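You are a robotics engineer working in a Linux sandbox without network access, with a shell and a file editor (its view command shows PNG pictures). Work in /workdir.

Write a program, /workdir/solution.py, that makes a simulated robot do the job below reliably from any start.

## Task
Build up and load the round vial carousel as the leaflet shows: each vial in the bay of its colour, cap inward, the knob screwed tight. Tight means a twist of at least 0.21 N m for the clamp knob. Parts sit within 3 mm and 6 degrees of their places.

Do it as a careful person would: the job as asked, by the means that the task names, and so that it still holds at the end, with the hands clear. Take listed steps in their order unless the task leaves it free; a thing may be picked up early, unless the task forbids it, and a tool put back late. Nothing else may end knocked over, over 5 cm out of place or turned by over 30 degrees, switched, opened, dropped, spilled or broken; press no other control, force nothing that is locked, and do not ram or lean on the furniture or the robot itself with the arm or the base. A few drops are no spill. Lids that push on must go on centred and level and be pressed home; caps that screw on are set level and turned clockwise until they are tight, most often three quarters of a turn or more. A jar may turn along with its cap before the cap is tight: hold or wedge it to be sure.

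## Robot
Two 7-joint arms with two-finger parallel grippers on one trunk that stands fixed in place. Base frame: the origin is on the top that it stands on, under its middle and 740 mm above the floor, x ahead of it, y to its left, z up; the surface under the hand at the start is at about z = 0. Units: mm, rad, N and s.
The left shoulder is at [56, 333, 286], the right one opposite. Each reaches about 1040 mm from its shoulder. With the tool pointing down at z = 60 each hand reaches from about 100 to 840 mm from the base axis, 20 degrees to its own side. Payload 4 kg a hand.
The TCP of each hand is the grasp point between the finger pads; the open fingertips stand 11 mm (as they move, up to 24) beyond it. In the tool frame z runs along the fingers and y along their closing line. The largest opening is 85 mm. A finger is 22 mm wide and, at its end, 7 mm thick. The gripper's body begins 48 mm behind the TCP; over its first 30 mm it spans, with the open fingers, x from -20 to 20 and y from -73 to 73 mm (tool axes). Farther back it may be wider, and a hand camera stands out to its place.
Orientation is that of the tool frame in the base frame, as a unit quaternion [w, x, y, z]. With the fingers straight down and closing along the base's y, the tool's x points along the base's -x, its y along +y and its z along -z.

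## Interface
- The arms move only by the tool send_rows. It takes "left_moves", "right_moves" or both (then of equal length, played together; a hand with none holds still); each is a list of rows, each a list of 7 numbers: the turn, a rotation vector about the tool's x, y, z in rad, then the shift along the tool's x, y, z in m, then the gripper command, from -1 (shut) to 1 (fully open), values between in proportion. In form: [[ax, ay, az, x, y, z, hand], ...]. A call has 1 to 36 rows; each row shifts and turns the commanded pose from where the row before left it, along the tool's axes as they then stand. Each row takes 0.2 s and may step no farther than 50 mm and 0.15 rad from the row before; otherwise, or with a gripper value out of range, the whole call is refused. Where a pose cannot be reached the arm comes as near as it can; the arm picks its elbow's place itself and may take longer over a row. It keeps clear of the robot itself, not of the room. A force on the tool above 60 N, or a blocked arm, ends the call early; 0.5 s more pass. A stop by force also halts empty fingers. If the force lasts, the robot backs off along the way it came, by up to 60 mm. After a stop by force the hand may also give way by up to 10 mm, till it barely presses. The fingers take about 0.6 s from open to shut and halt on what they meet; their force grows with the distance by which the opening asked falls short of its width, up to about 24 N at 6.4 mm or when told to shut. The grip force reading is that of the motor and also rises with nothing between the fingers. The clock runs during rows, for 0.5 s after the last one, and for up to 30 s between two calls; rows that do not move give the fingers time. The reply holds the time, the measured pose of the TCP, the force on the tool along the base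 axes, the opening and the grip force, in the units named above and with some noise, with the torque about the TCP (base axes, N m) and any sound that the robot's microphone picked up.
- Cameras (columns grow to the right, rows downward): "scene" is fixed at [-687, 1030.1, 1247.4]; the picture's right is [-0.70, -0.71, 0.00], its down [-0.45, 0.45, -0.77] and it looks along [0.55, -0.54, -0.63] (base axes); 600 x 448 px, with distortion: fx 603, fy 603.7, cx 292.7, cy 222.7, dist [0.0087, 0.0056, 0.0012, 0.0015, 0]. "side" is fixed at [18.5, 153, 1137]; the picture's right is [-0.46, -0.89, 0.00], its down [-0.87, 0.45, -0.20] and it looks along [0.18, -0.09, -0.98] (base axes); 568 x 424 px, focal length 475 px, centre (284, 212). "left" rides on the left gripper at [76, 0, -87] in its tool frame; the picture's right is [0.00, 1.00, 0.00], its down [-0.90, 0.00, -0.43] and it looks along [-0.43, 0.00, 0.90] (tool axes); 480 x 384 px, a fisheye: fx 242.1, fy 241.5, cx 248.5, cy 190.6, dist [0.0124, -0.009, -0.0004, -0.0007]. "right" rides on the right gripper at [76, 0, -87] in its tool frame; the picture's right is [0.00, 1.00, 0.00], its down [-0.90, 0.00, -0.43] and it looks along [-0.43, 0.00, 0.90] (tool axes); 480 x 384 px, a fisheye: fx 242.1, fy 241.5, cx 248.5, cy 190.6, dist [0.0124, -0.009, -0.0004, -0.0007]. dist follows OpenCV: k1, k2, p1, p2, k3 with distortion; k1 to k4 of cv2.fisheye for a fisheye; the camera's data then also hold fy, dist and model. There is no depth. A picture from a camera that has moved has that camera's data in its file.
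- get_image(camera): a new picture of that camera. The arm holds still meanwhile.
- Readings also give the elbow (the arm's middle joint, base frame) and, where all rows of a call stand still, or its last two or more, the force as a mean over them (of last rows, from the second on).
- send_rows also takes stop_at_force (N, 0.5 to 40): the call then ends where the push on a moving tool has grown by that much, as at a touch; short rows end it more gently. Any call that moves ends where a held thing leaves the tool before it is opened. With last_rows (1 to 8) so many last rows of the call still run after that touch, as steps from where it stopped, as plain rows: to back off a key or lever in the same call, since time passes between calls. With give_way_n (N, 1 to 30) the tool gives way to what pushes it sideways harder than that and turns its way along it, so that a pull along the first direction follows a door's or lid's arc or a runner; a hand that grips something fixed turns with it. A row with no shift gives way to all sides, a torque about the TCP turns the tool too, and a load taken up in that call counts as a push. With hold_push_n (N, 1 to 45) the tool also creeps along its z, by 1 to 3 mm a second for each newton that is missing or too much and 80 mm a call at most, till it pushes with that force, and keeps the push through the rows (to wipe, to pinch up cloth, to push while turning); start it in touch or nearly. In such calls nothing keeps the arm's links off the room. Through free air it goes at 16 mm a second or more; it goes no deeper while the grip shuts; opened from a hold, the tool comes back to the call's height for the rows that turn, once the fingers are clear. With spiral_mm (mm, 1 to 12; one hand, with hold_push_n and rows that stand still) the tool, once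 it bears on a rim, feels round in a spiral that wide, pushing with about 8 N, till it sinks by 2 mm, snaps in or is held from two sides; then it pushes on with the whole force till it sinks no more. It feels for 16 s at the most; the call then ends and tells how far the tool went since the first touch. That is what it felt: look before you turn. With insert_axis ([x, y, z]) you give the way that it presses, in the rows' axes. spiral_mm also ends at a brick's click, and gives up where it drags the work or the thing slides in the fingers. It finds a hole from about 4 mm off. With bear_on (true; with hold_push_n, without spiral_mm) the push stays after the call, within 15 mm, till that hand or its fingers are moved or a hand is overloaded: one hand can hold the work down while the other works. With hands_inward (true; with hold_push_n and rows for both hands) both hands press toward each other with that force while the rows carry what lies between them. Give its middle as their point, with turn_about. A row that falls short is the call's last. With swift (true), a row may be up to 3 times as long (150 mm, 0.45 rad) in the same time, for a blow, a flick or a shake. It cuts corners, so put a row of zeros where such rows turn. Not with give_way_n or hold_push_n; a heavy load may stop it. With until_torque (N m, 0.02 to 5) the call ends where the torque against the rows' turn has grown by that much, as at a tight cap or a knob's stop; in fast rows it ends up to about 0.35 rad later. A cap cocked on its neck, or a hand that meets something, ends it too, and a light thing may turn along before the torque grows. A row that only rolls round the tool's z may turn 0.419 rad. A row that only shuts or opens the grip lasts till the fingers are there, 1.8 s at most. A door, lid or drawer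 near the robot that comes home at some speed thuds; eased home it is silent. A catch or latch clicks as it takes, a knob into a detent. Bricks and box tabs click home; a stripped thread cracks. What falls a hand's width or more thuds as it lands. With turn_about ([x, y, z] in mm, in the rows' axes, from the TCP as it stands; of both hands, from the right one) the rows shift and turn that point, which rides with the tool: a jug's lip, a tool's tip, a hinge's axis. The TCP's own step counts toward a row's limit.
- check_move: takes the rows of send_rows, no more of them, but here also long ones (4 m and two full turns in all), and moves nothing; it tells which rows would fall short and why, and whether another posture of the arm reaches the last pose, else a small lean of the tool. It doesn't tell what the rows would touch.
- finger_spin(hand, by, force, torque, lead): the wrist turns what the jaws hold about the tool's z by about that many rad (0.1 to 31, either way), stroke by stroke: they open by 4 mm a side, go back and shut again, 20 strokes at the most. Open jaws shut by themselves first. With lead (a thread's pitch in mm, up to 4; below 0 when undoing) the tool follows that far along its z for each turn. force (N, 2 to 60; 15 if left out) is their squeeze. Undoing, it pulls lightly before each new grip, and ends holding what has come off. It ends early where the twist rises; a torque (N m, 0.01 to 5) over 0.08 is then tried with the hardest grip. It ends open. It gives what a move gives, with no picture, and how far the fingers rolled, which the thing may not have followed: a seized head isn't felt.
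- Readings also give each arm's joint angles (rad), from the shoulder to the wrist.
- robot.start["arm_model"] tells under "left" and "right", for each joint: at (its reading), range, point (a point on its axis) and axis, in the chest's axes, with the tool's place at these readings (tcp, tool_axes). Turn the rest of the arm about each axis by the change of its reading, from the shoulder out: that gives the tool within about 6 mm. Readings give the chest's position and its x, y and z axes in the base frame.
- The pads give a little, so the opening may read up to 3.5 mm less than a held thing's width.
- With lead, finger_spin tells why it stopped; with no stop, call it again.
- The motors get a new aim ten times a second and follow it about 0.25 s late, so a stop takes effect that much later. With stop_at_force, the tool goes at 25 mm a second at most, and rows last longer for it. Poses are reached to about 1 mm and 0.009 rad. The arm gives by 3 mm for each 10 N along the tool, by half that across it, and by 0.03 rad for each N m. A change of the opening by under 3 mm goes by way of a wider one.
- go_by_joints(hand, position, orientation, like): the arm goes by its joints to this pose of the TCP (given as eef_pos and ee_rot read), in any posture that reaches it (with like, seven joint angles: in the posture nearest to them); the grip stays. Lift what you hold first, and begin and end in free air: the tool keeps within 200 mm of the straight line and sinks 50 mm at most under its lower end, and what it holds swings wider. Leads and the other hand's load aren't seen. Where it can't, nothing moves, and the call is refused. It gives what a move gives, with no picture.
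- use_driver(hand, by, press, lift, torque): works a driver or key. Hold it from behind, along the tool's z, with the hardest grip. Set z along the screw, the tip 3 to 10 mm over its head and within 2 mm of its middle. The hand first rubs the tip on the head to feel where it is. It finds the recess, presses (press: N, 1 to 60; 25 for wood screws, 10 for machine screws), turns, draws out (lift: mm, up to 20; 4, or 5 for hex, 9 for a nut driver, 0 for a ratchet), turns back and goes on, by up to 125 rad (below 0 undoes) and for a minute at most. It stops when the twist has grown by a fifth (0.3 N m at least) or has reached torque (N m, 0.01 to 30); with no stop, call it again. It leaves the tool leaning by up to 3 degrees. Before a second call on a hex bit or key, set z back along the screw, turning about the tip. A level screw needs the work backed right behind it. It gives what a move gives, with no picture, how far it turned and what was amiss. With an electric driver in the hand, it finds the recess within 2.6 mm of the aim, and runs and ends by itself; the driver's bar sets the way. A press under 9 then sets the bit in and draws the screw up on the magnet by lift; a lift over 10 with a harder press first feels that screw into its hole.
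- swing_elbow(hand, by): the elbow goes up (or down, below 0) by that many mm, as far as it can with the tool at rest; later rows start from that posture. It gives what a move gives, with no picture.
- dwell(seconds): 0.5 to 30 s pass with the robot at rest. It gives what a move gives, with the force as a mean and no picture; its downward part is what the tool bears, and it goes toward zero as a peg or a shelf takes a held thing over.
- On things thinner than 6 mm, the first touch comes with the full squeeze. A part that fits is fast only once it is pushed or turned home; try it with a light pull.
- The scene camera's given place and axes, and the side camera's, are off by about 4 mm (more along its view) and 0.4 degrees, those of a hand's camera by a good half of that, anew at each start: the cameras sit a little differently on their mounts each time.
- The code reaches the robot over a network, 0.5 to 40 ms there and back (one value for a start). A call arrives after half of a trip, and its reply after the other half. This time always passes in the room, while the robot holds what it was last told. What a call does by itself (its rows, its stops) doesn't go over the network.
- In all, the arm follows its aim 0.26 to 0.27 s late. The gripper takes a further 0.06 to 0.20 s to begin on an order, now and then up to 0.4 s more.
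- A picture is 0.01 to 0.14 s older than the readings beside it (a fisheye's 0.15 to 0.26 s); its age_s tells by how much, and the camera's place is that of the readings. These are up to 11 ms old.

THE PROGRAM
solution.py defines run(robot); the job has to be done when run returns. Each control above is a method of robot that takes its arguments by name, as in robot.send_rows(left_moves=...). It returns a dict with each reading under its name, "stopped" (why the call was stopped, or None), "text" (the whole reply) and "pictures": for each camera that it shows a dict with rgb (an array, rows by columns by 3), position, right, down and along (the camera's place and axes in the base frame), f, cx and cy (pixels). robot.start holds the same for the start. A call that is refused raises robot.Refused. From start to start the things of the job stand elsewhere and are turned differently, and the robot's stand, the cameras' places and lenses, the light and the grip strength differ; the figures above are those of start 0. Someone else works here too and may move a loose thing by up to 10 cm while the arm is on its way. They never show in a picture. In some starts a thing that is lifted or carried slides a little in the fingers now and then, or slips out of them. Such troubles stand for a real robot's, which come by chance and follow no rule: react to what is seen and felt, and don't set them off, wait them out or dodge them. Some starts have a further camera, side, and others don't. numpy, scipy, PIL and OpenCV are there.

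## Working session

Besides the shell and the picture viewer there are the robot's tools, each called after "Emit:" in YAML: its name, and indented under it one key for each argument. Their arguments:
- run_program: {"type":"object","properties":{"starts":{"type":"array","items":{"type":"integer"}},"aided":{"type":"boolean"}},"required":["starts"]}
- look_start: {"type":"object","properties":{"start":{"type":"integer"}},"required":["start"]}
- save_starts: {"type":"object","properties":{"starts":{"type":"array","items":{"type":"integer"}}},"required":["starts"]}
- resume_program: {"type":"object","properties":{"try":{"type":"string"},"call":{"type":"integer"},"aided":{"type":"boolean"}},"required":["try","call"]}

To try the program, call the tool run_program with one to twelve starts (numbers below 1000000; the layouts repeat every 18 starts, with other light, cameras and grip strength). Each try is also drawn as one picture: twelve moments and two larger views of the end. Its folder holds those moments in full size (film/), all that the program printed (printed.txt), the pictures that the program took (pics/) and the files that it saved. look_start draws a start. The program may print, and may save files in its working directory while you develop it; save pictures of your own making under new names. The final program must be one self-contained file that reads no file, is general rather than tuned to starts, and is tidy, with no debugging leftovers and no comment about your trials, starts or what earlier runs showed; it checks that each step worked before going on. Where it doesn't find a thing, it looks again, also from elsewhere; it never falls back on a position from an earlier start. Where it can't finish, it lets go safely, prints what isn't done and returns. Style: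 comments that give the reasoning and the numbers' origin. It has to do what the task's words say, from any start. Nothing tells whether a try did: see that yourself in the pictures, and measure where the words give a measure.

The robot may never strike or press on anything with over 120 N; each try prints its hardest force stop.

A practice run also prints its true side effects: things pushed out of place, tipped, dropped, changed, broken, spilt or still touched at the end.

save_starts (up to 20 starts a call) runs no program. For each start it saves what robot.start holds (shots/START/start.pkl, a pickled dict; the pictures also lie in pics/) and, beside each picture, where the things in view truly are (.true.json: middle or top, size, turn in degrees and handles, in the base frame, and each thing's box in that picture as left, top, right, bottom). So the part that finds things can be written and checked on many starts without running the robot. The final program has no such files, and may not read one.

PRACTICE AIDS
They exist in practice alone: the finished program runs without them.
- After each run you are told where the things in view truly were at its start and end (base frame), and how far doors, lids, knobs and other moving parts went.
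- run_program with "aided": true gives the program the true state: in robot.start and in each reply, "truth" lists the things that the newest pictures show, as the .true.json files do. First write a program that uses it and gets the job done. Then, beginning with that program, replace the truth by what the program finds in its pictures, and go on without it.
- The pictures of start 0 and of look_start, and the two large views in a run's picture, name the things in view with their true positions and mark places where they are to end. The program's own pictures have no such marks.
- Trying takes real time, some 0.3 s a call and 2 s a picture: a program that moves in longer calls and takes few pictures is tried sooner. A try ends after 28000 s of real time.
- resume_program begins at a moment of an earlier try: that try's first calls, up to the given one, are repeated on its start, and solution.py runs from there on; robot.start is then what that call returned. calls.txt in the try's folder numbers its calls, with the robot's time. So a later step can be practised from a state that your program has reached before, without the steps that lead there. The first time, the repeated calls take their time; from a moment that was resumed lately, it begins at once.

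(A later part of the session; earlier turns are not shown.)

```bash
cd /workdir && cat prog/d_kit* prog/e_arm*
```

```text
# ---------------------------------------------------------------------------------------------
# The kit
# ---------------------------------------------------------------------------------------------

# The kit's four colours as (log red/green, log blue/green), in the bays' anticlockwise order,
# and the blue of the table. The cameras' casts move them by up to 0.13.
COLOURS = {"purple": (0.47, 0.62), "teal": (-0.82, 0.0), "pink": (0.58, 0.21), "orange": (0.67, -0.82)}
TABLE_BLUE = np.array([-0.06, 0.065])
TABLE_LEEWAY = (0.03, 0.03, 0.33)  # how much the bare table's shade varies in one camera's pictures

# The disc's frame has its origin on the table under the post and its x along the purple bay.
DISC_TOP, POCKET_FLOOR, DISC_RADIUS = 31.1, 21.1, 145.0
DENT_AT = 106.7  # four finger dents, 50 x 26, lie between the bays
BAYS = {name: turn("z", k * PI / 2) for k, name in enumerate(COLOURS)}


def disc_edges():
    """The strips of colour, which are flat and so look alike from all sides; and all edges.
    Many of these run only 3 mm apart, and are told apart by which side is the bright disc."""
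    strips = marking(rectangle((63, 121), (16, 28)), DISC_TOP, 4, dark=1)
    strips += marking(rectangle((63, 121), (-28, -16)), DISC_TOP, 4, dark=1)
    pockets = marking(rectangle((59, 121), (-12.9, 12.9)), DISC_TOP, 5, dark=1)
    pockets += marking(rectangle((123.6, 136.3), (-26.3, 26.3)), DISC_TOP, 5, dark=1)
    end = [(12, -13), (21.2, -9.2), (25, 0), (21.2, 9.2), (12, 13)]
    dent = placed(turn("z", PI / 4) @ shift(DENT_AT),
                  marking(end + [(-x, -y) for x, y in end], DISC_TOP, 4))
    strips = np.vstack([placed(bay, strips) for bay in BAYS.values()])
    others = [placed(bay, rows) for bay in BAYS.values() for rows in (pockets, dent)]
    return strips, np.vstack([strips, *others, marking(circle(DISC_RADIUS, 160), DISC_TOP, dark=-1)])


DISC_STRIPS, DISC_EDGES = disc_edges()
DISC_SOLID = cylinder(DISC_RADIUS, (0, DISC_TOP))
POST_SOLID = box((-8, 8), (-8, 8), (DISC_TOP, 79.5))
SLOT = rectangle((-36.3, 36.3), (-1.8, 1.8))  # for a fin, in the disc and in the rack
# The disc's other lines, which are too faint or too unsteady to measure it by.
DISC_LINES = np.vstack([placed(bay @ shift(99, t), marking(SLOT, DISC_TOP)) for bay in BAYS.values() for t in (33, -33)]
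                       + [prism(circle(DISC_RADIUS, 160), 0, DISC_TOP, smooth=True, ends=(0,)),
                          prism(rectangle((-8, 8), (-8, 8)), DISC_TOP, 63)])
CRADLE_HEIGHT = 12.0  # of a vial's underside in the cradle

# Near its own base an arm can't point straight down, so the hand may lean about the line on
# which its fingers close. That leaves the pads flat on the part.
PITCHES = (0, 0.2, -0.2, 0.4, -0.4, 0.6, -0.6, 0.8, -0.8)


def alike(shades, shade, leeway):
    """1 for shades within the leeway of a shade, falling to 0 at twice the leeway."""
    return np.clip(2 - np.abs((shades - shade) / leeway).max(-1), 0, 1)


@dataclass(eq=False)
class Grip:
    pose: np.ndarray       # the tool's, in the part's frame
    width: float           # what the fingers close on
    gap: float             # how much wider they open round it
    cost: float = 0.0
    shallow: bool = False  # whether the pads get only a few mm of the part

    @property
    def opening(self):
        return self.width + self.gap


@dataclass(eq=False)
class Kind:
    """A kind of thing. Its frame has its origin in the middle of its foot."""
    name: str
    edges: np.ndarray
    solids: list
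    ways: int             # how many times it looks the same in a turn about the upright
    patch: list           # points of a face that looks up, all at one height
    shade: tuple          # that face's shade
    leeway: tuple         # how far the shade may be off; at twice as much it is something else
    count: int = 1        # how many there are
    base: float = 0.0     # the height of its foot as it is laid out
    holds: list = field(default_factory=list)  # where it can be pinched; the first is the usual place
    gap: float = 14.0     # how much wider the fingers open round that
    axle: str = ""        # the axis about which it is round

    @property
    def middle(self):
        return self.solids[0][0][:3, 3]

    @property
    def core(self):
        """Points inside it, at which every camera sees its shade however it lies."""
        return np.array(self.patch) * (1, 1, 0) + self.middle

    @cached_property
    def likes(self):
        """The turns that leave it looking the same."""
        count = 4 if self.axle == "x" else self.ways
        return about(self.middle, turn(self.axle or "z", np.arange(count) * 2 * PI / count))

    @cached_property
    def flips(self):
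        """The half turns about its three axes, which leave its outline nearly the same."""
        return [about(self.middle, turn(axis, PI)) for axis in "xyz"]

    def likeness(self, shades, upright=True):
        """How well shades match, from 0 to 1. A side may be much darker than the top, and takes
        on some of the colour round it; but it is never just like the table."""
        if upright:
            return alike(shades, self.shade, self.leeway)
        leeway = np.add(self.leeway, (0.035, 0.035, self.leeway[2]))
        return alike(shades, self.shade, leeway) * (1 - alike(shades, 0, TABLE_LEEWAY))

    @cached_property
    def plain_grips(self):
        """The grips with which it can be put into its seat, pitch by pitch. They pinch it from
        above with the last 18 mm of the pads, whose lowest corner is always at the same height."""
        (place, width), yaws = self.holds[0], max(self.ways, 2)
        return [Grip(place @ shift(z=9 * math.cos(pitch) + 11 * abs(math.sin(pitch)) - 9)
                     @ pointing(yaw, pitch) @ shift(z=9 - fingertip(width)), width, self.gap)
                for pitch in PITCHES for yaw in np.arange(yaws) * 2 * PI / yaws]

    @cached_property
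    def odd_grips(self):
        """Grips from all round, for a part that lies awkwardly. The fingertips reach 9 mm past
        the place of the hold or, where what the part lies on is in the way, only 4 mm or 1 mm."""
        grips = [Grip(place @ pointing(yaw, step * PI / 12) @ shift(z=past - fingertip(width)), width, 7.0,
                      0.5 + (9 - past) / 4 + 0.3 * (step % 6 > 0), past < 9)
                 for (place, width), yaw, step, past in product(self.holds, (0, PI), range(24), (9, 4, 1))]

        def free(grip):
            balls = hand_balls(grip.opening)
            return (distance_to(self.solids, carry(grip.pose, balls[:, :3])) > balls[:, 3]).all()

        return list(filter(free, grips))


def across(axis, width, *places):
    """Holds that pinch a part along one of its axes, as (a frame whose y that is, width)."""
    frame = {"x": turn("z", PI / 2), "y": np.eye(4), "z": turn("x", PI / 2)}[axis]
    return [(shift(*place) @ frame, width) for place in places]


def points(xs, ys, z):
    return [(x, y, z) for x in xs for y in ys]


def fin():
    """A plate of 72 x 34 x 3 whose top corner at -x is cut off. Only its short edges tell its
    place along its length, so those count four times. Being bright metal, it may have any light."""
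    profile = [(-36, 0), (36, 0), (36, 34), (-20, 34), (-36, 20)]
    edges = placed(turn("x", PI / 2), prism(profile, -1.5, 1.5, spacing=2.5))
    edges = np.vstack([edges] + [edges[np.abs(edges[:, 4]) > 0.9]] * 3)
    return Kind("fin", edges, [box((-36, 36), (-1.5, 1.5), (0, 34))], 1,
                points(range(-16, 33, 4), [0], 34), (0.14, -0.1, 0.1), (0.1, 0.1, 1.0),
                count=8, holds=across("y", 3, (2, 0, 22), (22, 0, 22), (2, 0, 12), (-22, 0, 12), (22, 0, 12))
                + across("x", 72, (0, 0, 11)) + across("z", 34, (-6, 0, 17), (22, 0, 17)))


def end_stop():
    """A grey block of 52 x 12 x 33; its rounded edges make it look 0.3 mm smaller all round
    and 1.6 mm lower. The short edges of its top count three times."""
    edges = np.array(prism(rectangle((-25.7, 25.7), (-5.7, 5.7)), 0, 31.4, spacing=2.5))
    edges = np.vstack([edges] + [edges[(np.abs(edges[:, 4]) > 0.9) & (edges[:, 2] > 30)]] * 2)
    return Kind("end stop", edges, [box((-26, 26), (-6, 6), (0, 33))], 2,
                points(range(-20, 21, 4), (-2, 2), 31.4), (0.11, -0.065, 0.2), (0.035, 0.035, 0.4),
                count=4, holds=across("y", 12, *points((0, 15, -15), [0], 22), (0, 0, 11))
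                + across("x", 52, (0, 0, 22), (0, 0, 11)) + across("z", 33, *points((0, 15, -15), [0], 16.5)))


def vial(colour):
    """It lies along x, cap first, 60 long and 30 thick. Clear glass has no reliable edges; the
    label's band of colour and its white band have, and so has the cap."""
    edges, lying = [], shift(z=15) @ turn("y", PI / 2)
    for radius, rings in ((15.0, (-23.0, -7.5, 7.5)), (10.4, (26.5, 29.7))):
        ring = circle(radius, 36)
        edges += [row for row in prism(ring, rings[0], rings[-1], smooth=True) if row[12]]
        for x, (a, b) in product(rings, zip(ring, ring[1:] + ring[:1])):
            edges += edge((*a, x), (*b, x), (a[0] + b[0], a[1] + b[1], 0))
    tint = COLOURS[colour] - TABLE_BLUE
    leeway = np.maximum(0.2, 0.35 * np.abs(tint))  # strong colours pale in dim light
    return Kind(f"{colour} vial", placed(lying, edges), [cylinder(15, (-30, 30), lying)], 1,
                points((-4, 0, 4), (-8, -4, 0, 4, 8), 28), (*tint, 0), (*leeway, 1.5),
                base=CRADLE_HEIGHT, gap=8, axle="x",
                holds=across("y", 30, (-7, 0, 18.5), (-19, 0, 15), (2, 0, 15)) + across("x", 60, (0, 0, 15)))


def collar():
    edges = prism(rounded_square(18, 3.5), 0, 19.7, smooth=True)
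    edges += marking(rectangle((-8.5, 8.5), (-8.5, 8.5)), 19.7)
    return Kind("collar", np.array(edges), [box((-18, 18), (-18, 18), (0, 20), 3)], 4,
                [(*p, 19.7) for p in rounded_square(13, 1) + circle(13, 4)],
                (0.155, -0.1, 0.1), (0.05, 0.05, 0.6),
                holds=across("y", 36, (0, 0, 13), (0, 0, 7)) + across("x", 36, (0, 0, 13), (0, 0, 7))
                + across("z", 20, *points((8, -8), (8, -8), 10)))


def spider():
    """A black hub, 30 square and 14 high, on four thin metal arms."""
    arm = [row for row in marking(rectangle((24, 71.5), (-7, 7)), 2, 4) if row[0] > 24.1]
    hub = prism(rounded_square(15, 4), 2, 14, smooth=True, ends=(1,))
    solids = [box((-15, 15), (-15, 15), (0, 14), 4), box((-71.5, 71.5), (-7, 7), (0, 2)),
              box((-7, 7), (-71.5, 71.5), (0, 2))]
    return Kind("spider", np.vstack([hub] + [placed(bay, arm) for bay in BAYS.values()]), solids, 4,
                [(*p, 2) for r in (35, 45, 55, 65) for p in circle(r, 4)],
                (0.155, -0.105, 0.1), (0.05, 0.05, 0.6),
                holds=across("y", 30, (0, 0, 13.5)) + across("x", 30, (0, 0, 13.5))
                + across("y", 14, (55, 0, 1), (-55, 0, 1)) + across("x", 14, (0, 55, 1), (0, -55, 1)))


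def knob():
    """Black and round; it may be taken from any side, of which eight are tried."""
    return Kind("knob", np.array(prism(circle(15.5), 0, 21, smooth=True)), [cylinder(15.8, (0, 22))], 8,
                [(*p, 21) for r in (4, 9) for p in circle(r, 8)],
                (0.125, -0.09, -0.8), (0.06, 0.06, 0.45), axle="z",
                holds=across("y", 31.5, (0, 0, 17), (0, 0, 11)) + across("x", 31.5, (0, 0, 11))
                + across("z", 22, (0, 0, 11)))


def rack():
    """A dark block of 86 x 274 x 14, with eight slots 34 mm apart across its length."""
    edges = prism(rectangle((-43, 43), (-137, 137)), 0, 14, spacing=5, ends=(1,))
    return Kind("rack", np.array(edges), [box((-43, 43), (-137, 137), (0, 14))], 2,
                points((-36, -18, 0, 18, 36), range(-102, 103, 34), 14),
                (0.08, -0.05, -0.65), (0.05, 0.05, 0.35))


def leaflet():
    """A board, 421 wide and 320 long, that leans back by 0.6 rad on a stand."""
    edges = edge((0, -210, 2), (0, 210, 2), (0, 0, 1), spacing=8)
    for y in (-210.5, 210.5):
        edges += edge((0, y, 2), (90, y, 133), (0, 0, 1), spacing=4)
    solids = [box((-3, 130), (-214, 214), (0, 325), frame=turn("y", 0.6)), box((0, 205), (-214, 214), (0, 8))]
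    return Kind("leaflet", np.array(edges), solids, 1, points((8, 16), range(-205, 206, 10), 2),
                (0.13, -0.18, 0.4), (0.06, 0.06, 0.5))


FIN, STOP, COLLAR, SPIDER, KNOB = fin(), end_stop(), collar(), spider(), knob()
VIALS = {colour: vial(colour) for colour in COLOURS}
PARTS = [FIN, STOP, *VIALS.values(), COLLAR, SPIDER, KNOB]
RACK, LEAFLET = rack(), leaflet()
RACK_SLOTS = [shift(0, 34 * (k - 3.5), 5) for k in range(8)]
RACK_LINES = np.vstack([placed(slot, marking(SLOT, 9)) for slot in RACK_SLOTS]
                       + [prism(rectangle((-43, 43), (-137, 137)), 0, 14, ends=(0,))])
CRADLE_SOLID = box((-29, 11), (-27, 27), (-CRADLE_HEIGHT, 7))  # the cradle's part under a vial


@dataclass(eq=False)
class Seat:
    """A part's place in the disc's frame. `rim` is the height of its foot where it would rest if
    it missed the way in, and at `above` it is clear of everything round that place."""
    kind: Kind
    pose: np.ndarray
    rim: float
    above: float
    name: str


def leaflet_steps():
    """The seats, step by step as the leaflet has them; within a step the order is free."""
    def fins(*colours):
        return [Seat(FIN, BAYS[c] @ shift(99, t, POCKET_FLOOR), DISC_TOP, 66, f"fin at the {c} bay")
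                for c in colours for t in (33, -33)]

    stops = [Seat(STOP, bay @ flat(130, 0, PI / 2, POCKET_FLOOR), DISC_TOP, 66, f"end stop at the {c} bay")
             for c, bay in BAYS.items()]
    # A vial rests on the two edges of its pocket, 7.4 mm deep in it.
    vials = [Seat(VIALS[c], bay @ flat(90, 0, PI, 23.7), DISC_TOP, 66, f"{c} vial") for c, bay in BAYS.items()]
    # The square post ends 63 mm high and its threaded stud 79 mm high.
    return [fins("purple", "orange"), fins("teal", "pink"), stops, vials,
            [Seat(COLLAR, shift(z=DISC_TOP), 64, 92, "collar")],
            [Seat(SPIDER, shift(z=50.6), 64, 92, "spider")],
            [Seat(KNOB, shift(z=64.6), 79, 92, "knob")]]


@dataclass(eq=False)
class Thing:
    kind: Kind
    pose: np.ndarray
    seat: Seat = None
    fallen: bool = False

    def solids(self):
        return moved(self.pose, self.kind.solids)

    @property
    def middle(self):
        return carry(self.pose, self.kind.middle[None])[0]

    @property
    def lowest(self):
        return carry(self.pose, self.kind.edges[:, :3])[:, 2].min()

    def sits_at(self, pose):
        """Whether it is there, as far as pictures can tell: within 2.5 mm and 10 degrees."""
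        angles = [length(untwist(inverse(pose) @ self.pose @ like)[3:]) for like in self.kind.likes]
        if self.kind.axle:
            axle = "xyz".index(self.kind.axle)
            angles = [length(pose[:3, axle] - self.pose[:3, axle])]
        return length(self.middle - Thing(self.kind, pose).middle) < 2.5 and min(angles) < 0.18


# ---------------------------------------------------------------------------------------------
# Moving an arm
# ---------------------------------------------------------------------------------------------

class Arm:
    """One arm. `readings` is shared by both arms and always holds the newest reply."""

    def __init__(self, robot, side, readings):
        self.robot, self.side, self.readings = robot, side, readings
        self.aim = self.tool       # the commanded pose, which the rows count from
        self.opening = 85.0        # the commanded opening
        self.mount = np.eye(4)     # how the camera truly sits, from where it is said to sit
        self.table = np.zeros(3)   # the table's shade in its pictures
        self.load = None           # the part in the fingers
        self.grip = None           # how they hold it
        self.held = np.eye(4)      # its pose in the tool frame

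    def reading(self, name):
        return self.readings[f"{self.side}_{name}"]

    @property
    def tool(self):
        w, x, y, z = self.reading("ee_rot")
        pose = shift(*self.reading("eef_pos"))
        pose[:3, :3] = Rotation.from_quat([x, y, z, w]).as_matrix()
        return pose

    @property
    def joints(self):
        return np.array(self.reading("joint angles"), float)

    @property
    def width(self):
        return float(np.clip(self.reading("width"), 0, 85))

    @property
    def holding(self):
        """The pads give, so the opening reads up to 3.5 mm under the part's width."""
        return max(self.grip.width - 4, 0.8) < self.width < self.grip.width + 2.5

    def call(self, name, **arguments):
        try:
            reply = getattr(self.robot, name)(**arguments)
        except self.robot.Refused as refusal:
            raise Trouble(f"{name} was refused: {refusal}") from refusal
        self.readings.update(reply)
        if self.load and self.holding:
            self.load.pose = self.tool @ self.held
        return reply

    def rows_to(self, start, goal, pace, angle=0.12):
        """Rows along the straight line, each of at most `pace` mm and `angle` rad."""
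        change = untwist(inverse(start) @ goal)
        count = max(1, math.ceil(length(change[:3]) / pace), math.ceil(length(change[3:]) / angle))
        roll = Rotation.from_rotvec(-change[3:] / count)
        step, rows = change[:3] / count / 1000, []
        for _ in range(count):
            rows.append([*(change[3:] / count).tolist(), *step.tolist(), self.opening / 42.5 - 1])
            step = roll.apply(step)
        return rows

    def still(self, count):
        return [[0.0] * 6 + [self.opening / 42.5 - 1] for _ in range(count)]

    def send(self, rows, **options):
        """Play rows, 36 to a call. Gives why they were stopped, or None."""
        for first in range(0, len(rows), 36):
            moves = {f"{self.side}_moves": rows[first:first + 36]}
            stopped = self.call("send_rows", **moves, **options)["stopped"]
            if stopped:
                self.aim = self.tool
                return stopped
        return None

    def slide(self, *goals, pace=25.0, **options):
        """Move in straight lines through the goals. Gives why it was stopped, or None."""
        rows = []
        for goal in goals:
            rows += self.rows_to(self.aim, goal, pace)
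            self.aim = goal
        return self.send(rows, **options)

    def press(self, force, goal=None, **options):
        """Push straight down with a force, and meanwhile creep to a goal, whatever its height.
        The push needs two rows to build up, and the force is averaged over the last three."""
        goal = self.aim if goal is None else shift(z=self.aim[2, 3] - goal[2, 3]) @ goal
        rows = self.still(2) + self.rows_to(self.aim, goal, 0.4, 0.02) + self.still(3)
        self.aim = goal
        self.send(rows, hold_push_n=force, insert_axis=(-self.tool[2, :3]).tolist(), **options)
        self.aim = self.tool if options else shift(z=self.tool[2, 3] - self.aim[2, 3]) @ self.aim

    def set_opening(self, opening):
        """The second row lets the fingers arrive even when the gripper is slow to begin."""
        self.opening = float(np.clip(opening, 0, 85))
        self.send(self.still(3))

    def reaches(self, *goals):
        """Whether the robot, which also keeps clear of itself, can slide through the goals."""
        rows = [row for a, b in zip((self.aim, *goals), goals) for row in self.rows_to(a, b, 30)]
        return "fall short" not in self.call("check_move", **{f"{self.side}_moves": rows})["text"]

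    def look(self):
        """A picture from the hand. It is up to 0.26 s old, and a move's last 2 mm take about as
        long as the rest that ends it, so the arm rests some more."""
        self.call("dwell", seconds=0.6)
        picture = self.call("get_image", camera=self.side)["pictures"][self.side]
        return View(picture, self.mount, self.table, moved(self.tool, hand_solids(self.width)))

    @property
    def parked(self):
        """Drawn in and turned 60 degrees outwards, the arm leaves the table to the other."""
        return drawn_in(self.side, MIRROR[self.side] * PI / 3, self.joints[6])

    @property
    def is_parked(self):
        return length(self.tool[:3, 3] - forward(self.side, self.parked)[2][:3, 3]) < 15

    def solids(self, joints):
        """This arm in a posture, with what it holds, as an obstacle for the other one."""
        balls, tool = hand_balls(self.width), forward(self.side, joints)[2]
        places = np.r_[carry(tool, balls[:, :3]), arm_balls(self.side, joints)]
        radii = np.r_[balls[:, 3] + 3, np.full(len(places) - len(balls), ARM_RADIUS)]
        load = moved(tool @ self.held, self.load.kind.solids) if self.load else []
        return column_of(self.side) + load + [ball(*both) for both in zip(places, radii)]

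    def clearance(self, postures, solids, width, extra=np.zeros((0, 4)), spare=0.0):
        """The least distance from the solids in each posture. `extra` are more balls in the tool
        frame, and `spare` is added to the size of the fingers and of those."""
        postures = np.atleast_2d(postures)
        balls = np.r_[hand_balls(width), extra]
        radii = balls[:, 3] + np.where(balls[:, 3] < 10, spare, spare / 3)
        places = carry(forward(self.side, postures)[2], balls[:, :3])
        hand = distance_to(solids + column_of(self.side), places) - radii
        links = distance_to(solids, arm_balls(self.side, postures)) - ARM_RADIUS
        return np.minimum(hand.min(-1), links.min(-1))

    def straightened(self, start, goal):
        """Postures from start to goal that turn the hand as the straight way in the joints' space
        does, but keep the TCP within 25 mm of its own straight line; none if there are no such."""
        path = forward(self.side, np.linspace(start, goal, 9))[2][:, :3, 3]
        count = math.ceil(math.sqrt(length(path - np.linspace(path[0], path[-1], 9)).max() / 25 + 1e-9))
        plain = np.linspace(start, goal, count + 1)
        tools = forward(self.side, plain)[2]
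        tools[:, :3, 3] = np.linspace(path[0], path[-1], count + 1)
        way = [start, *(posture(self.side, tool) for tool in tools[1:-1]), goal]
        return way if all(q is not None and np.abs(q - near).max() < 1.2 for q, near in zip(way, plain)) else []

    def route(self, goal, solids):
        """Postures that lead clear of the solids to the goal posture; none if it is shut off.

        The arm goes straight in its joints' space. If that is blocked it takes the shortest way
        over a few stops: higher up or farther back at either end, or with the arm drawn in.
        A load is carried in straight lines where that can be done, not in wide arcs, so that it
        stays over the open table.
        """
        start = self.joints
        extra = np.zeros((0, 4))
        if self.load:
            outline = carry(self.held, self.load.kind.edges[::7, :3])
            extra = np.c_[outline, np.ones(len(outline))]

        def room(postures):
            return self.clearance(postures, solids, self.width, extra, spare=15.0)

        # The arm may start or end nearer to something than the spare; it then gets no nearer.
        least = min(0.0, room(np.array([start, goal])).min() - 2.0)

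        def free(way):
            steps = [np.linspace(a, b, 2 + int(np.abs(b - a).max() / 0.05)) for a, b in zip(way, way[1:])]
            return bool(steps) and room(np.vstack(steps)).min() >= least

        def leg(a, b):
            """What it costs to get from one posture to another besides the distance, and the way."""
            way = self.straightened(a, b) if self.load else [a, b]
            if free(way):
                return 0.3, way
            return (3.0, [a, b]) if len(way) != 2 and free([a, b]) else (np.inf, [])

        cost, way = leg(start, goal)
        if cost < 1:
            return way[1:]
        stops = [start, goal]
        for joints in (start, goal):
            _, wrist, tool = forward(self.side, joints)
            out = wrist - shoulder_of(self.side)
            stops += [posture(self.side, shift(z=rise) @ tool @ shift(z=-back))
                      for rise, back in ((35, 0), (70, 0), (130, 0), (0, 80), (0, 160))]
            stops += [drawn_in(self.side, math.atan2(out[1], out[0]), joints[6], bend) for bend in (1.7, 2.2)]
        stops = [joints for joints in stops if joints is not None]
        costs, ways = np.full((len(stops), len(stops)), np.inf), {}
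        for i, j in combinations(range(len(stops)), 2):
            cost, way = leg(stops[i], stops[j])
            costs[i, j] = costs[j, i] = cost + length(stops[i] - stops[j])
            ways[i, j], ways[j, i] = way, way[::-1]
        order = [0] + cheapest_way(costs)
        return [joints for pair in zip(order, order[1:]) for joints in ways[pair][1:]]

    def swing(self, goal):
        """Go straight in the joints' space. The robot keeps to a corridor round the tool's straight
        line, so a wide swing is made in halves, each of which it takes as planned. So is one that
        it refuses; a short one that it refuses is made by rows."""
        tools = forward(self.side, np.linspace(self.joints, goal, 9))[2]
        path, halfway = tools[:, :3, 3], (self.joints + goal) / 2
        x, y, z, w = Rotation.from_matrix(tools[-1, :3, :3]).as_quat().tolist()
        reply = None
        if (length(path - np.linspace(path[0], path[-1], 9)).max() < 120
                and path[:, 2].min() > min(path[0, 2], path[-1, 2]) - 30):
            with attempt():
                reply = self.call("go_by_joints", hand=self.side, position=path[-1].tolist(),
                                  orientation=[w, x, y, z], like=goal.tolist())
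                self.aim = tools[-1]
        if not reply and np.abs(goal - halfway).max() > 0.25:
            self.swing(halfway)
            self.swing(goal)
            return
        stopped = reply["stopped"] if reply else self.slide(*tools[2::2], pace=15)
        if stopped or length(self.tool[:3, 3] - path[-1]) > 10:
            self.aim = self.tool
            raise Trouble(f"the {self.side} arm did not arrive: {stopped}")
```

```bash
cd /workdir && cat prog/f_table* prog/f_xfallen*
```

```text
# ---------------------------------------------------------------------------------------------
# What stands on the table
# ---------------------------------------------------------------------------------------------

class Plan:
    """A level grid over part of the table, for looking at pictures from straight above."""

    def __init__(self, x, y, step):
        self.corner, self.step = np.array([x[0], y[0]], float), step
        self.xy = np.stack(np.meshgrid(np.arange(*x, step), np.arange(*y, step), indexing="ij"), -1)

    def at(self, z):
        return np.dstack([self.xy, np.full(self.xy.shape[:2], z)])

    def place(self, index):
        return self.corner + self.step * np.array(np.unravel_index(index, self.xy.shape[:2]))


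def guess_disc(views):
    """The disc's rough pose from its four patches of colour, or None.

    Each bay is 60 mm square, 91 mm from the middle and about 80 % colour. The vials and the
    leaflet's drawings have the same colours but are much smaller.
    """
    plan = Plan((0, 750), (-700, 900), 3.0)
    top, patches = plan.at(DISC_TOP), []
    tints = np.array([view.shade(top)[..., :2] * view.sees(top)[..., None] for view in views])
    for tint in COLOURS.values():  # the nearest two colours are 0.42 apart
        match = np.clip((0.32 - length(tints - tint).min(0)) / 0.12, 0, 1)
        patches.append(cv2.blur(match.astype(np.float32), (19, 19)))
    best, pose = 1.0, None  # more than one whole bay has to be seen
    for yaw in np.arange(0, 2 * PI, PI / 45):
        offsets = [91 / plan.step * (turn("z", yaw) @ bay)[:2, 0] for bay in BAYS.values()]
        score = sum(cv2.warpAffine(patch, np.float32([[1, 0, -y], [0, 1, -x]]), patch.shape[::-1])
                    for patch, (x, y) in zip(patches, offsets))
        if score.max() > best:
            best, pose = score.max(), flat(*plan.place(score.argmax()), yaw)
    return pose


def calibrate(views, disc):
    """How a hand's camera truly sits, and where that arm then finds the disc.

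    A wrong mount shifts the disc differently in each view as the hand turns, so views from
    several sides tell the two apart. The mount is known to about 2.5 mm and 0.005 rad.
    """
    found = []
    for view in views:
        pose, _ = search(DISC_EDGES, disc, [view], 14, 1.5, np.arange(-3, 4) * 0.012)
        pose, share, count = refine(DISC_STRIPS, pose, [view], slack=(3, 3, 3, 0, 0, 0.1))
        if share > 0.6 and count > 60:
            found.append((view, visible(DISC_STRIPS, pose, view), pose))
    if len(found) < 2:
        raise Trouble("the disc is in too few pictures")
    matches = [match(rows, pose, view, 1.25) for view, rows, pose in found]
    scale = np.array([2.5, 2.5, 2.5, 0.005, 0.005, 0.005, 3.0, 3.0, 0.02])

    def unpack(change):
        values = change * scale
        return twist(values[:6]), shift(*values[6:8]) @ disc @ turn("z", values[8])

    def misfits(change):
        mount, pose = unpack(change)
        for view in views:
            view.pose = view.given @ mount
        return np.concatenate([misfit(m, pose, view) for m, (view, _, _) in zip(matches, found)]
                              + [0.8 * change[:6], 0.1 * change[6:]])

    change = least_squares(misfits, np.zeros(9), loss="soft_l1", f_scale=0.3).x
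    misfits(change)
    matches = [match(rows, unpack(change)[1], view, 1.25) for view, rows, _ in found]
    change = least_squares(misfits, change, loss="cauchy", f_scale=0.4).x
    misfits(change)
    return unpack(change)


def table_shade(views, middle):
    """The bare table's shade in one camera's pictures, taken on a ring wider than the disc.
    A cast can make grey things, such as the arms, as blue as the table is in white light. But the
    table is always the bluer of the two, by 0.27, and at least a tenth of the ring shows it."""
    ring = carry(middle, np.array([(*p, 0) for r in (165, 190, 230) for p in circle(r, 90)]))
    solids = moved(middle, [DISC_SOLID])
    shades = np.vstack([sample(v.shades, v.project(ring))[v.sees(ring, solids)] for v in views])
    shades = shades[length(shades[:, :2] - TABLE_BLUE) < 0.2]
    if not len(shades):
        return np.r_[TABLE_BLUE, 4.8]
    blue = shades[:, 1] - shades[:, 0]
    return np.median(shades[blue > np.percentile(blue, 90) - 0.08], 0)


def bare(views, places):
    """At which places some view shows the table itself, be it in shadow."""
    found = np.zeros(places.shape[:-1], bool)
    for view in views:
        shade = view.shade(places)
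        found |= view.sees(places) & (length(shade[..., :2]) < 0.05) & (np.abs(shade[..., 2] + 0.15) < 0.55)
    return found


def propose(kind, views, plan, count, solids):
    """The most likely poses, outside the solids, of a thing that stands as it is laid out.

    All views are laid over the plan at the height of its top face. Edges that truly lie at that
    height fall on the same place from every view, and all others smear. The face's outline and
    its shade are then tried at every place and turn.
    """
    level = kind.patch[0][2]
    top = plan.at(kind.base + level)
    layers, total = 0.0, 0.003  # this much worth is a view from about 700 mm
    for view in views:
        seen = cv2.erode(view.sees(top[::4, ::4], margin=3).astype(np.float32), None)
        worth = (view.worth(top) * cv2.resize(seen, top.shape[1::-1]))[..., None]
        edges = edge_field(sample(view.image, view.project(top)), 0.6)[..., :2]
        layers, total = layers + worth * np.dstack([edges, view.shade(top)]), total + worth
    layers = layers / total
    layers = np.dstack([layers[..., :2], kind.likeness(layers[..., 2:])]).astype(np.float32)

    outline = kind.edges[(np.abs(kind.edges[:, 2] - level) < 2.5) & (np.abs(kind.edges[:, 5]) < 0.6)]
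    reach = length(outline[:, :2]).max()
    half, sector = int(reach / plan.step) + 2, 2 * PI / kind.ways
    yaws = np.linspace(0, sector, math.ceil(sector * reach / 1.5 / plan.step), endpoint=False)
    best, best_yaw = np.zeros(top.shape[:2], np.float32), np.zeros(top.shape[:2])
    for yaw in yaws:
        rows, patch = placed(turn("z", yaw), outline), carry(turn("z", yaw), np.array(kind.patch, float))
        angle = 2 * np.arctan2(rows[:, 4], -rows[:, 3])
        terms = ((rows, np.cos(angle)), (rows, np.sin(angle)), (patch, 0.6))
        score = 0.0
        for k, (places, weights) in enumerate(terms):
            kernel = np.zeros((2 * half + 1, 2 * half + 1), np.float32)
            np.add.at(kernel, tuple(np.round(places[:, :2].T / plan.step).astype(int) + half), weights)
            score = score + cv2.filter2D(layers[..., k], -1, kernel / len(places), borderType=0)
        best_yaw[score > best] = yaw
        best = np.maximum(best, score)
    poses = []
    while len(poses) < count and best.max() > 0.4:
        peak = best.argmax()
        pose = flat(*plan.place(peak), best_yaw.flat[peak], kind.base)
        best[length(plan.xy - plan.place(peak)) < 22] = 0
        if not solids or distance_to(solids, pose[:3, 3] + (0, 0, 5)) > 0:
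            poses.append(pose)
    return poses


def locate(kind, pose, views, span, swing, solids=(), slack=ON_TABLE, axes=np.eye(4)):
    """Fit a thing that is within `span` mm and `swing` rad of the pose. Gives its pose, and a
    rating: about 0.6 for the thing itself, and under 0.35 for anything else."""
    upright = pose[2, 2] > 0.95
    marks = np.array(kind.patch, float) if upright else kind.core

    def worths():
        places = carry(pose, marks)
        return np.array([view.worth(places) * view.sees(places, solids) for view in views]) + 1e-9

    worth = worths().mean(1)
    views = [views[k] for k in np.argsort(-worth)[:4] if worth[k] > 0.02 * worth.max()]
    step = max(1.0, span / 8)
    steps = round(swing * length(kind.edges[:, :2]).max() / step / 1.5)
    yaws = np.linspace(-swing, swing, 2 * steps + 1) if steps else [0.0]
    pose, strength = search(kind.edges, pose, views, span, step, yaws, solids, axes)
    pose, share, _ = refine(kind.edges, pose, views, solids, slack, axes)
    shades = [view.shade(carry(pose, marks)) for view in views]
    shade = np.average(shades, (0, 1), worths()[..., None] * np.ones(3))
    return pose, (strength + share) / 2 * kind.likeness(shade, upright)


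SURE = 0.38  # the least rating that counts as found


def find(kind, views, plan, solids):
    """The poses of the things of a kind that stand as they are laid out, outside the solids."""
    fits = [locate(kind, pose @ turn("z", flip), views, 2 * plan.step + 2, 0.2 / plan.step, solids)
            for pose in propose(kind, views, plan, kind.count + 3, solids)
            for flip in ((0, PI) if kind.ways == 1 else (0,))]
    poses = []
    for pose, rating in sorted(fits, key=lambda fit: -fit[1]):
        if rating > SURE and all(apart(pose, other) > 15 for other in poses):
            poses.append(pose)
    return poses[:kind.count]


def furniture(views):
    """The table top and what stands round it, placed by the table's far and left edges: a wall
    runs along the far one, and lockers 330 mm deep stand 100 mm from the left one."""
    plan = Plan((-100, 1100), (-700, 1200), 5.0)
    top = cv2.morphologyEx(bare(views, plan.at(0)).astype(np.uint8), cv2.MORPH_OPEN, np.ones((3, 3)))
    far = plan.xy[top.sum(1) > 15, 0, 0].max(initial=0)
    left = plan.xy[0, top.sum(0) > 15, 1].max(initial=0)
    every = (-3000, 3000)
    return (far, left), [box(every, every, (-100, 0)), box((far + 3, 3000), every, (0, 3000)),
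                         box((far - 325, 3000), (left + 85, 3000), (0, 3000))]


# ---------------------------------------------------------------------------------------------
# Finding a part that has fallen and may lie any way
# ---------------------------------------------------------------------------------------------

LEVELS = np.arange(3.0, 100, 6.0)  # the heights at which edges are looked for
BINS = 12                          # the directions that are told apart
TUMBLED = (3.0, 3.0, 4.0, 0.15, 0.15, 0.1)  # how far such a part may be from where it is first guessed
FOUND = 0.58   # a match that rates this high is the part itself
LIKELY = 0.47  # other things, such as the leaflet's print, rate up to this


def freshness(view, known, solids):
    """A picture that is 1, except on the edges of what is known: an edge there tells nothing."""
    mask, rows = np.ones(view.image.shape[:2], np.float32), visible(known, np.eye(4), view, solids)
    ends = view.project(rows[:, None, :3] + rows[:, None, 3:6] * [[-2.5], [2.5]])
    cv2.polylines(mask, np.round(ends).astype(np.int32), False, 0, 2)
    return mask


def new_edges(view, mask):
    """A picture that is 1 within a pixel of the crest of a new edge, and 0.2 at that of a known one.
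    A step of a tenth in any colour starts a crest; grain and the slopes of shadows make none."""
    crests = cv2.Canny(np.uint8(97 * np.log1p(view.image / 20)), 15, 25, L2gradient=True) > 0
    return cv2.dilate(crests * (0.2 + 0.8 * mask), None)


def evidence(kind, views, masks, plan, solids):
    """How well the views agree on a new edge, for each direction, level and every second place of
    the plan. One more entry after the directions tells how well they agree on the kind's shade."""
    directions = np.array(circle(1, BINS), np.float32).T
    volume, crests = [], list(map(new_edges, views, masks))
    for places in map(plan.at, LEVELS):
        layers, coarse = [], places[::2, ::2]
        for view, crest in zip(views, crests):
            pixels = view.project(places)
            edges = np.clip(1.5 * edge_field(sample(view.image, pixels), 0.6)[..., :2] @ directions, 0, 1)
            edges = cv2.dilate(edges * sample(crest, pixels)[..., None], None)[::2, ::2]
            layer = np.dstack([edges, kind.likeness(view.shade(coarse), upright=False)])
            layers.append(np.where(view.sees(coarse, margin=3)[..., None], layer, 0.3))
        doubters = np.sort(layers, 0)[:(len(views) + 1) // 2]
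        volume.append(doubters.mean(0) * (distance_to(solids, coarse) > -2.5)[..., None])
    return np.moveaxis(np.array(volume), -1, 0)


def attitudes(kind):
    """The ways a part can be tipped, about 15 degrees apart, less those that look the same."""
    for tilt in np.arange(7 if kind in (STOP, COLLAR, SPIDER) else 13) * PI / 12:
        if kind.axle:
            yield turn("y", tilt - PI / 2 * (kind.axle == "x"))
        else:
            count = max(1, 4 * round(6 * math.sin(tilt)) // kind.ways)
            yield from turn("y", tilt) @ turn("z", np.arange(count) * 2 * PI / kind.ways / count)


def propose_fallen(kind, volume, plan, count):
    """The poses that have the most evidence. The part's outline from above is laid over the
    volume at every place at once, by adding up shifted copies of the volume."""
    cell = np.array([LEVELS[1] - LEVELS[0], 2 * plan.step, 2 * plan.step])
    edges = placed(shift(*-kind.middle), np.unique(kind.edges, axis=0))
    reach = length(edges[:, :3]).max()
    pad = np.ceil(reach / cell).astype(int) + 1
    volume = np.pad(np.round(100 * volume).astype(np.int16), [(0, 0), *zip(pad, pad)])
    shape, strides = volume.shape[1:], np.array(volume.strides[1:]) // volume.itemsize
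    volume, first = volume.reshape(BINS + 1, -1), pad @ strides
    yaws = np.linspace(0, 2 * PI, math.ceil(PI * reach / plan.step / 1.5), endpoint=False)
    found = []
    for attitude in attitudes(kind):
        rows = placed(attitude, edges)
        start = first + max(0, int(-rows[:, 2].min() / cell[0] - 1)) * strides[0]  # not through the table
        rows = rows[facing(rows, np.array([0, 0, 400.0])) & (np.abs(rows[:, 5]) < 0.8)]
        extent = len(np.unique(np.round(rows[:, :2] / 6), axis=0))  # a long outline is rarely met by chance
        rows = rows[::len(rows) // 40 + 1]
        chance = 25 if np.abs(attitude[2]).max() > 0.99 else 35  # most parts end up on a face
        inside = carry(attitude, kind.core - kind.middle)[np.linspace(0, len(kind.core) - 1, 10).astype(int)]
        places = carry(turn("z", yaws), np.r_[rows[:, :3], inside])[..., [2, 0, 1]]
        offsets = np.round(places / cell).astype(int) @ strides + start
        bins = np.round((np.arctan2(rows[:, 4], -rows[:, 3]) - yaws[:, None]) / PI * BINS).astype(int) % BINS
        bins = np.c_[bins, np.full((len(yaws), len(inside)), BINS)]
        for yaw, *terms in zip(yaws, bins, offsets):
            score = np.zeros(volume.shape[1] - first - start, np.int16)
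            for entry, offset in zip(*terms):
                score += volume[entry, offset:offset + len(score)]
            z, x, y = (np.unravel_index(start + score.argmax(), shape) - pad) * cell + (LEVELS[0], *plan.corner)
            found.append(((score.max() / bins.shape[1] - chance) * math.sqrt(extent), (x, y, yaw, z), attitude))
    poses, middles, outlines, marks = [], [], [], kind.edges[::len(kind.edges) // 12, :3]
    for _, place, attitude in sorted(found, key=first_of, reverse=True):
        centred = flat(*place) @ attitude
        if sum(apart(centred, other) < 30 for other in middles) < 3:  # one busy place mustn't crowd out the rest
            pose = centred @ shift(*-kind.middle)
            outline = carry(pose @ kind.likes, marks)
            if all(length(outline - other).mean(-1).min() > 8 for other in outlines):
                poses, middles, outlines = poses + [pose], middles + [centred], outlines + [outline[0]]
        if len(poses) == count:
            break
    return poses


def outline_share(kind, pose, views, masks, solids):
    """The share of a part's outline that lies on new edges; less if little of it is in sight."""
    hits, count = 0.0, 8.0 * len(views)
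    for view, mask in zip(views, masks):
        rows = placed(pose, visible(np.unique(kind.edges, axis=0), pose, view, solids))
        if len(rows):
            wanted, (pixels, _, found) = view.project(rows[:, :3]), view.edges(rows, 1.25)
            fresh = 0.15 + 0.85 * sample(mask, wanted)
            hits, count = hits + fresh[found & (length(pixels - wanted) < 0.8)].sum(), count + fresh.sum()
    return hits / count


def rating_of(kind, pose, views, masks, solids):
    """That share, less if the shade is wrong."""
    core = carry(pose, kind.core)
    likeness = [kind.likeness(view.shade(core), upright=False)[view.sees(core, solids)] for view in views]
    return outline_share(kind, pose, views, masks, solids) * min(1.0, 1.3 * np.hstack([0, *likeness]).mean())


def laid_flat(kind, pose, solids):
    """The pose with the nearest face level and resting on what is under it, if there is one nearby."""
    axis = pose[:3, np.abs(pose[2, :3]).argmax()]
    tip = np.cross(axis * np.sign(axis[2]), (0, 0, 1))
    tip *= math.asin(length(tip)) / (length(tip) + 1e-9)
    pose = about(carry(pose, kind.middle[None])[0], twist(np.r_[0, 0, 0, tip])) @ pose
    rises = np.arange(-6, 6, 0.1)
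    free = distance_to(solids, carry(pose, kind.edges[:, :3]) + rises[:, None, None] * (0, 0, 1)).min(1) > -0.05
    return shift(z=rises[free.argmax()]) @ pose if free[-1] and not free[0] else None


def fit_fallen(kind, pose, views, masks, solids):
    """Fit a part in all six freedoms; gives its rating and its pose. Pictures tell a tilt only to
    about 5 degrees, so the part is taken to lie flat if that looks nearly as good."""
    for reach in (4.0, 2.0):  # twice, since the first fit may bring other edges into sight
        pose = refine(np.unique(kind.edges, axis=0), pose, views, solids, TUMBLED, reach=reach)[0]
    fits = [(rating_of(kind, pose, views, masks, solids), pose)]
    pose = laid_flat(kind, pose, solids)
    if pose is not None:
        pose = refine(kind.edges, pose, views, solids)[0]
        fits.append((1.12 * rating_of(kind, pose, views, masks, solids), pose))
    return max(fits, key=first_of)


def hollow(pose, views):
    """Above 0 if the views show the knob's hole in its underside, below 0 if they show none.
    The hole's log brightness is 0.5 under that of the ring round it, the dome's middle 0.1 at most."""
    hole, ring = (carry(pose, np.array([(*p, 0) for p in circle(radius, 12)])) for radius in (2, 9))
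    return sum((view.shade(ring) - view.shade(hole))[:, 2].mean() - 0.25 for view in views
               if (pose[:3, 3] - view.eye) @ pose[:3, 2] > 0.25 * length(pose[:3, 3] - view.eye))


def right_way_up(kind, pose, views):
    """Of the poses that have the same outline, the true one or else the most upright.
    End stops and the collar have no top or bottom."""
    poses = [pose, pose @ kind.flips[0]] if kind in (STOP, COLLAR, KNOB) else [pose]
    if kind is KNOB:
        return max(poses, key=lambda pose: hollow(pose, views))
    return max((pose @ like for pose in poses for like in kind.likes), key=lambda same: same[2, 2])
```

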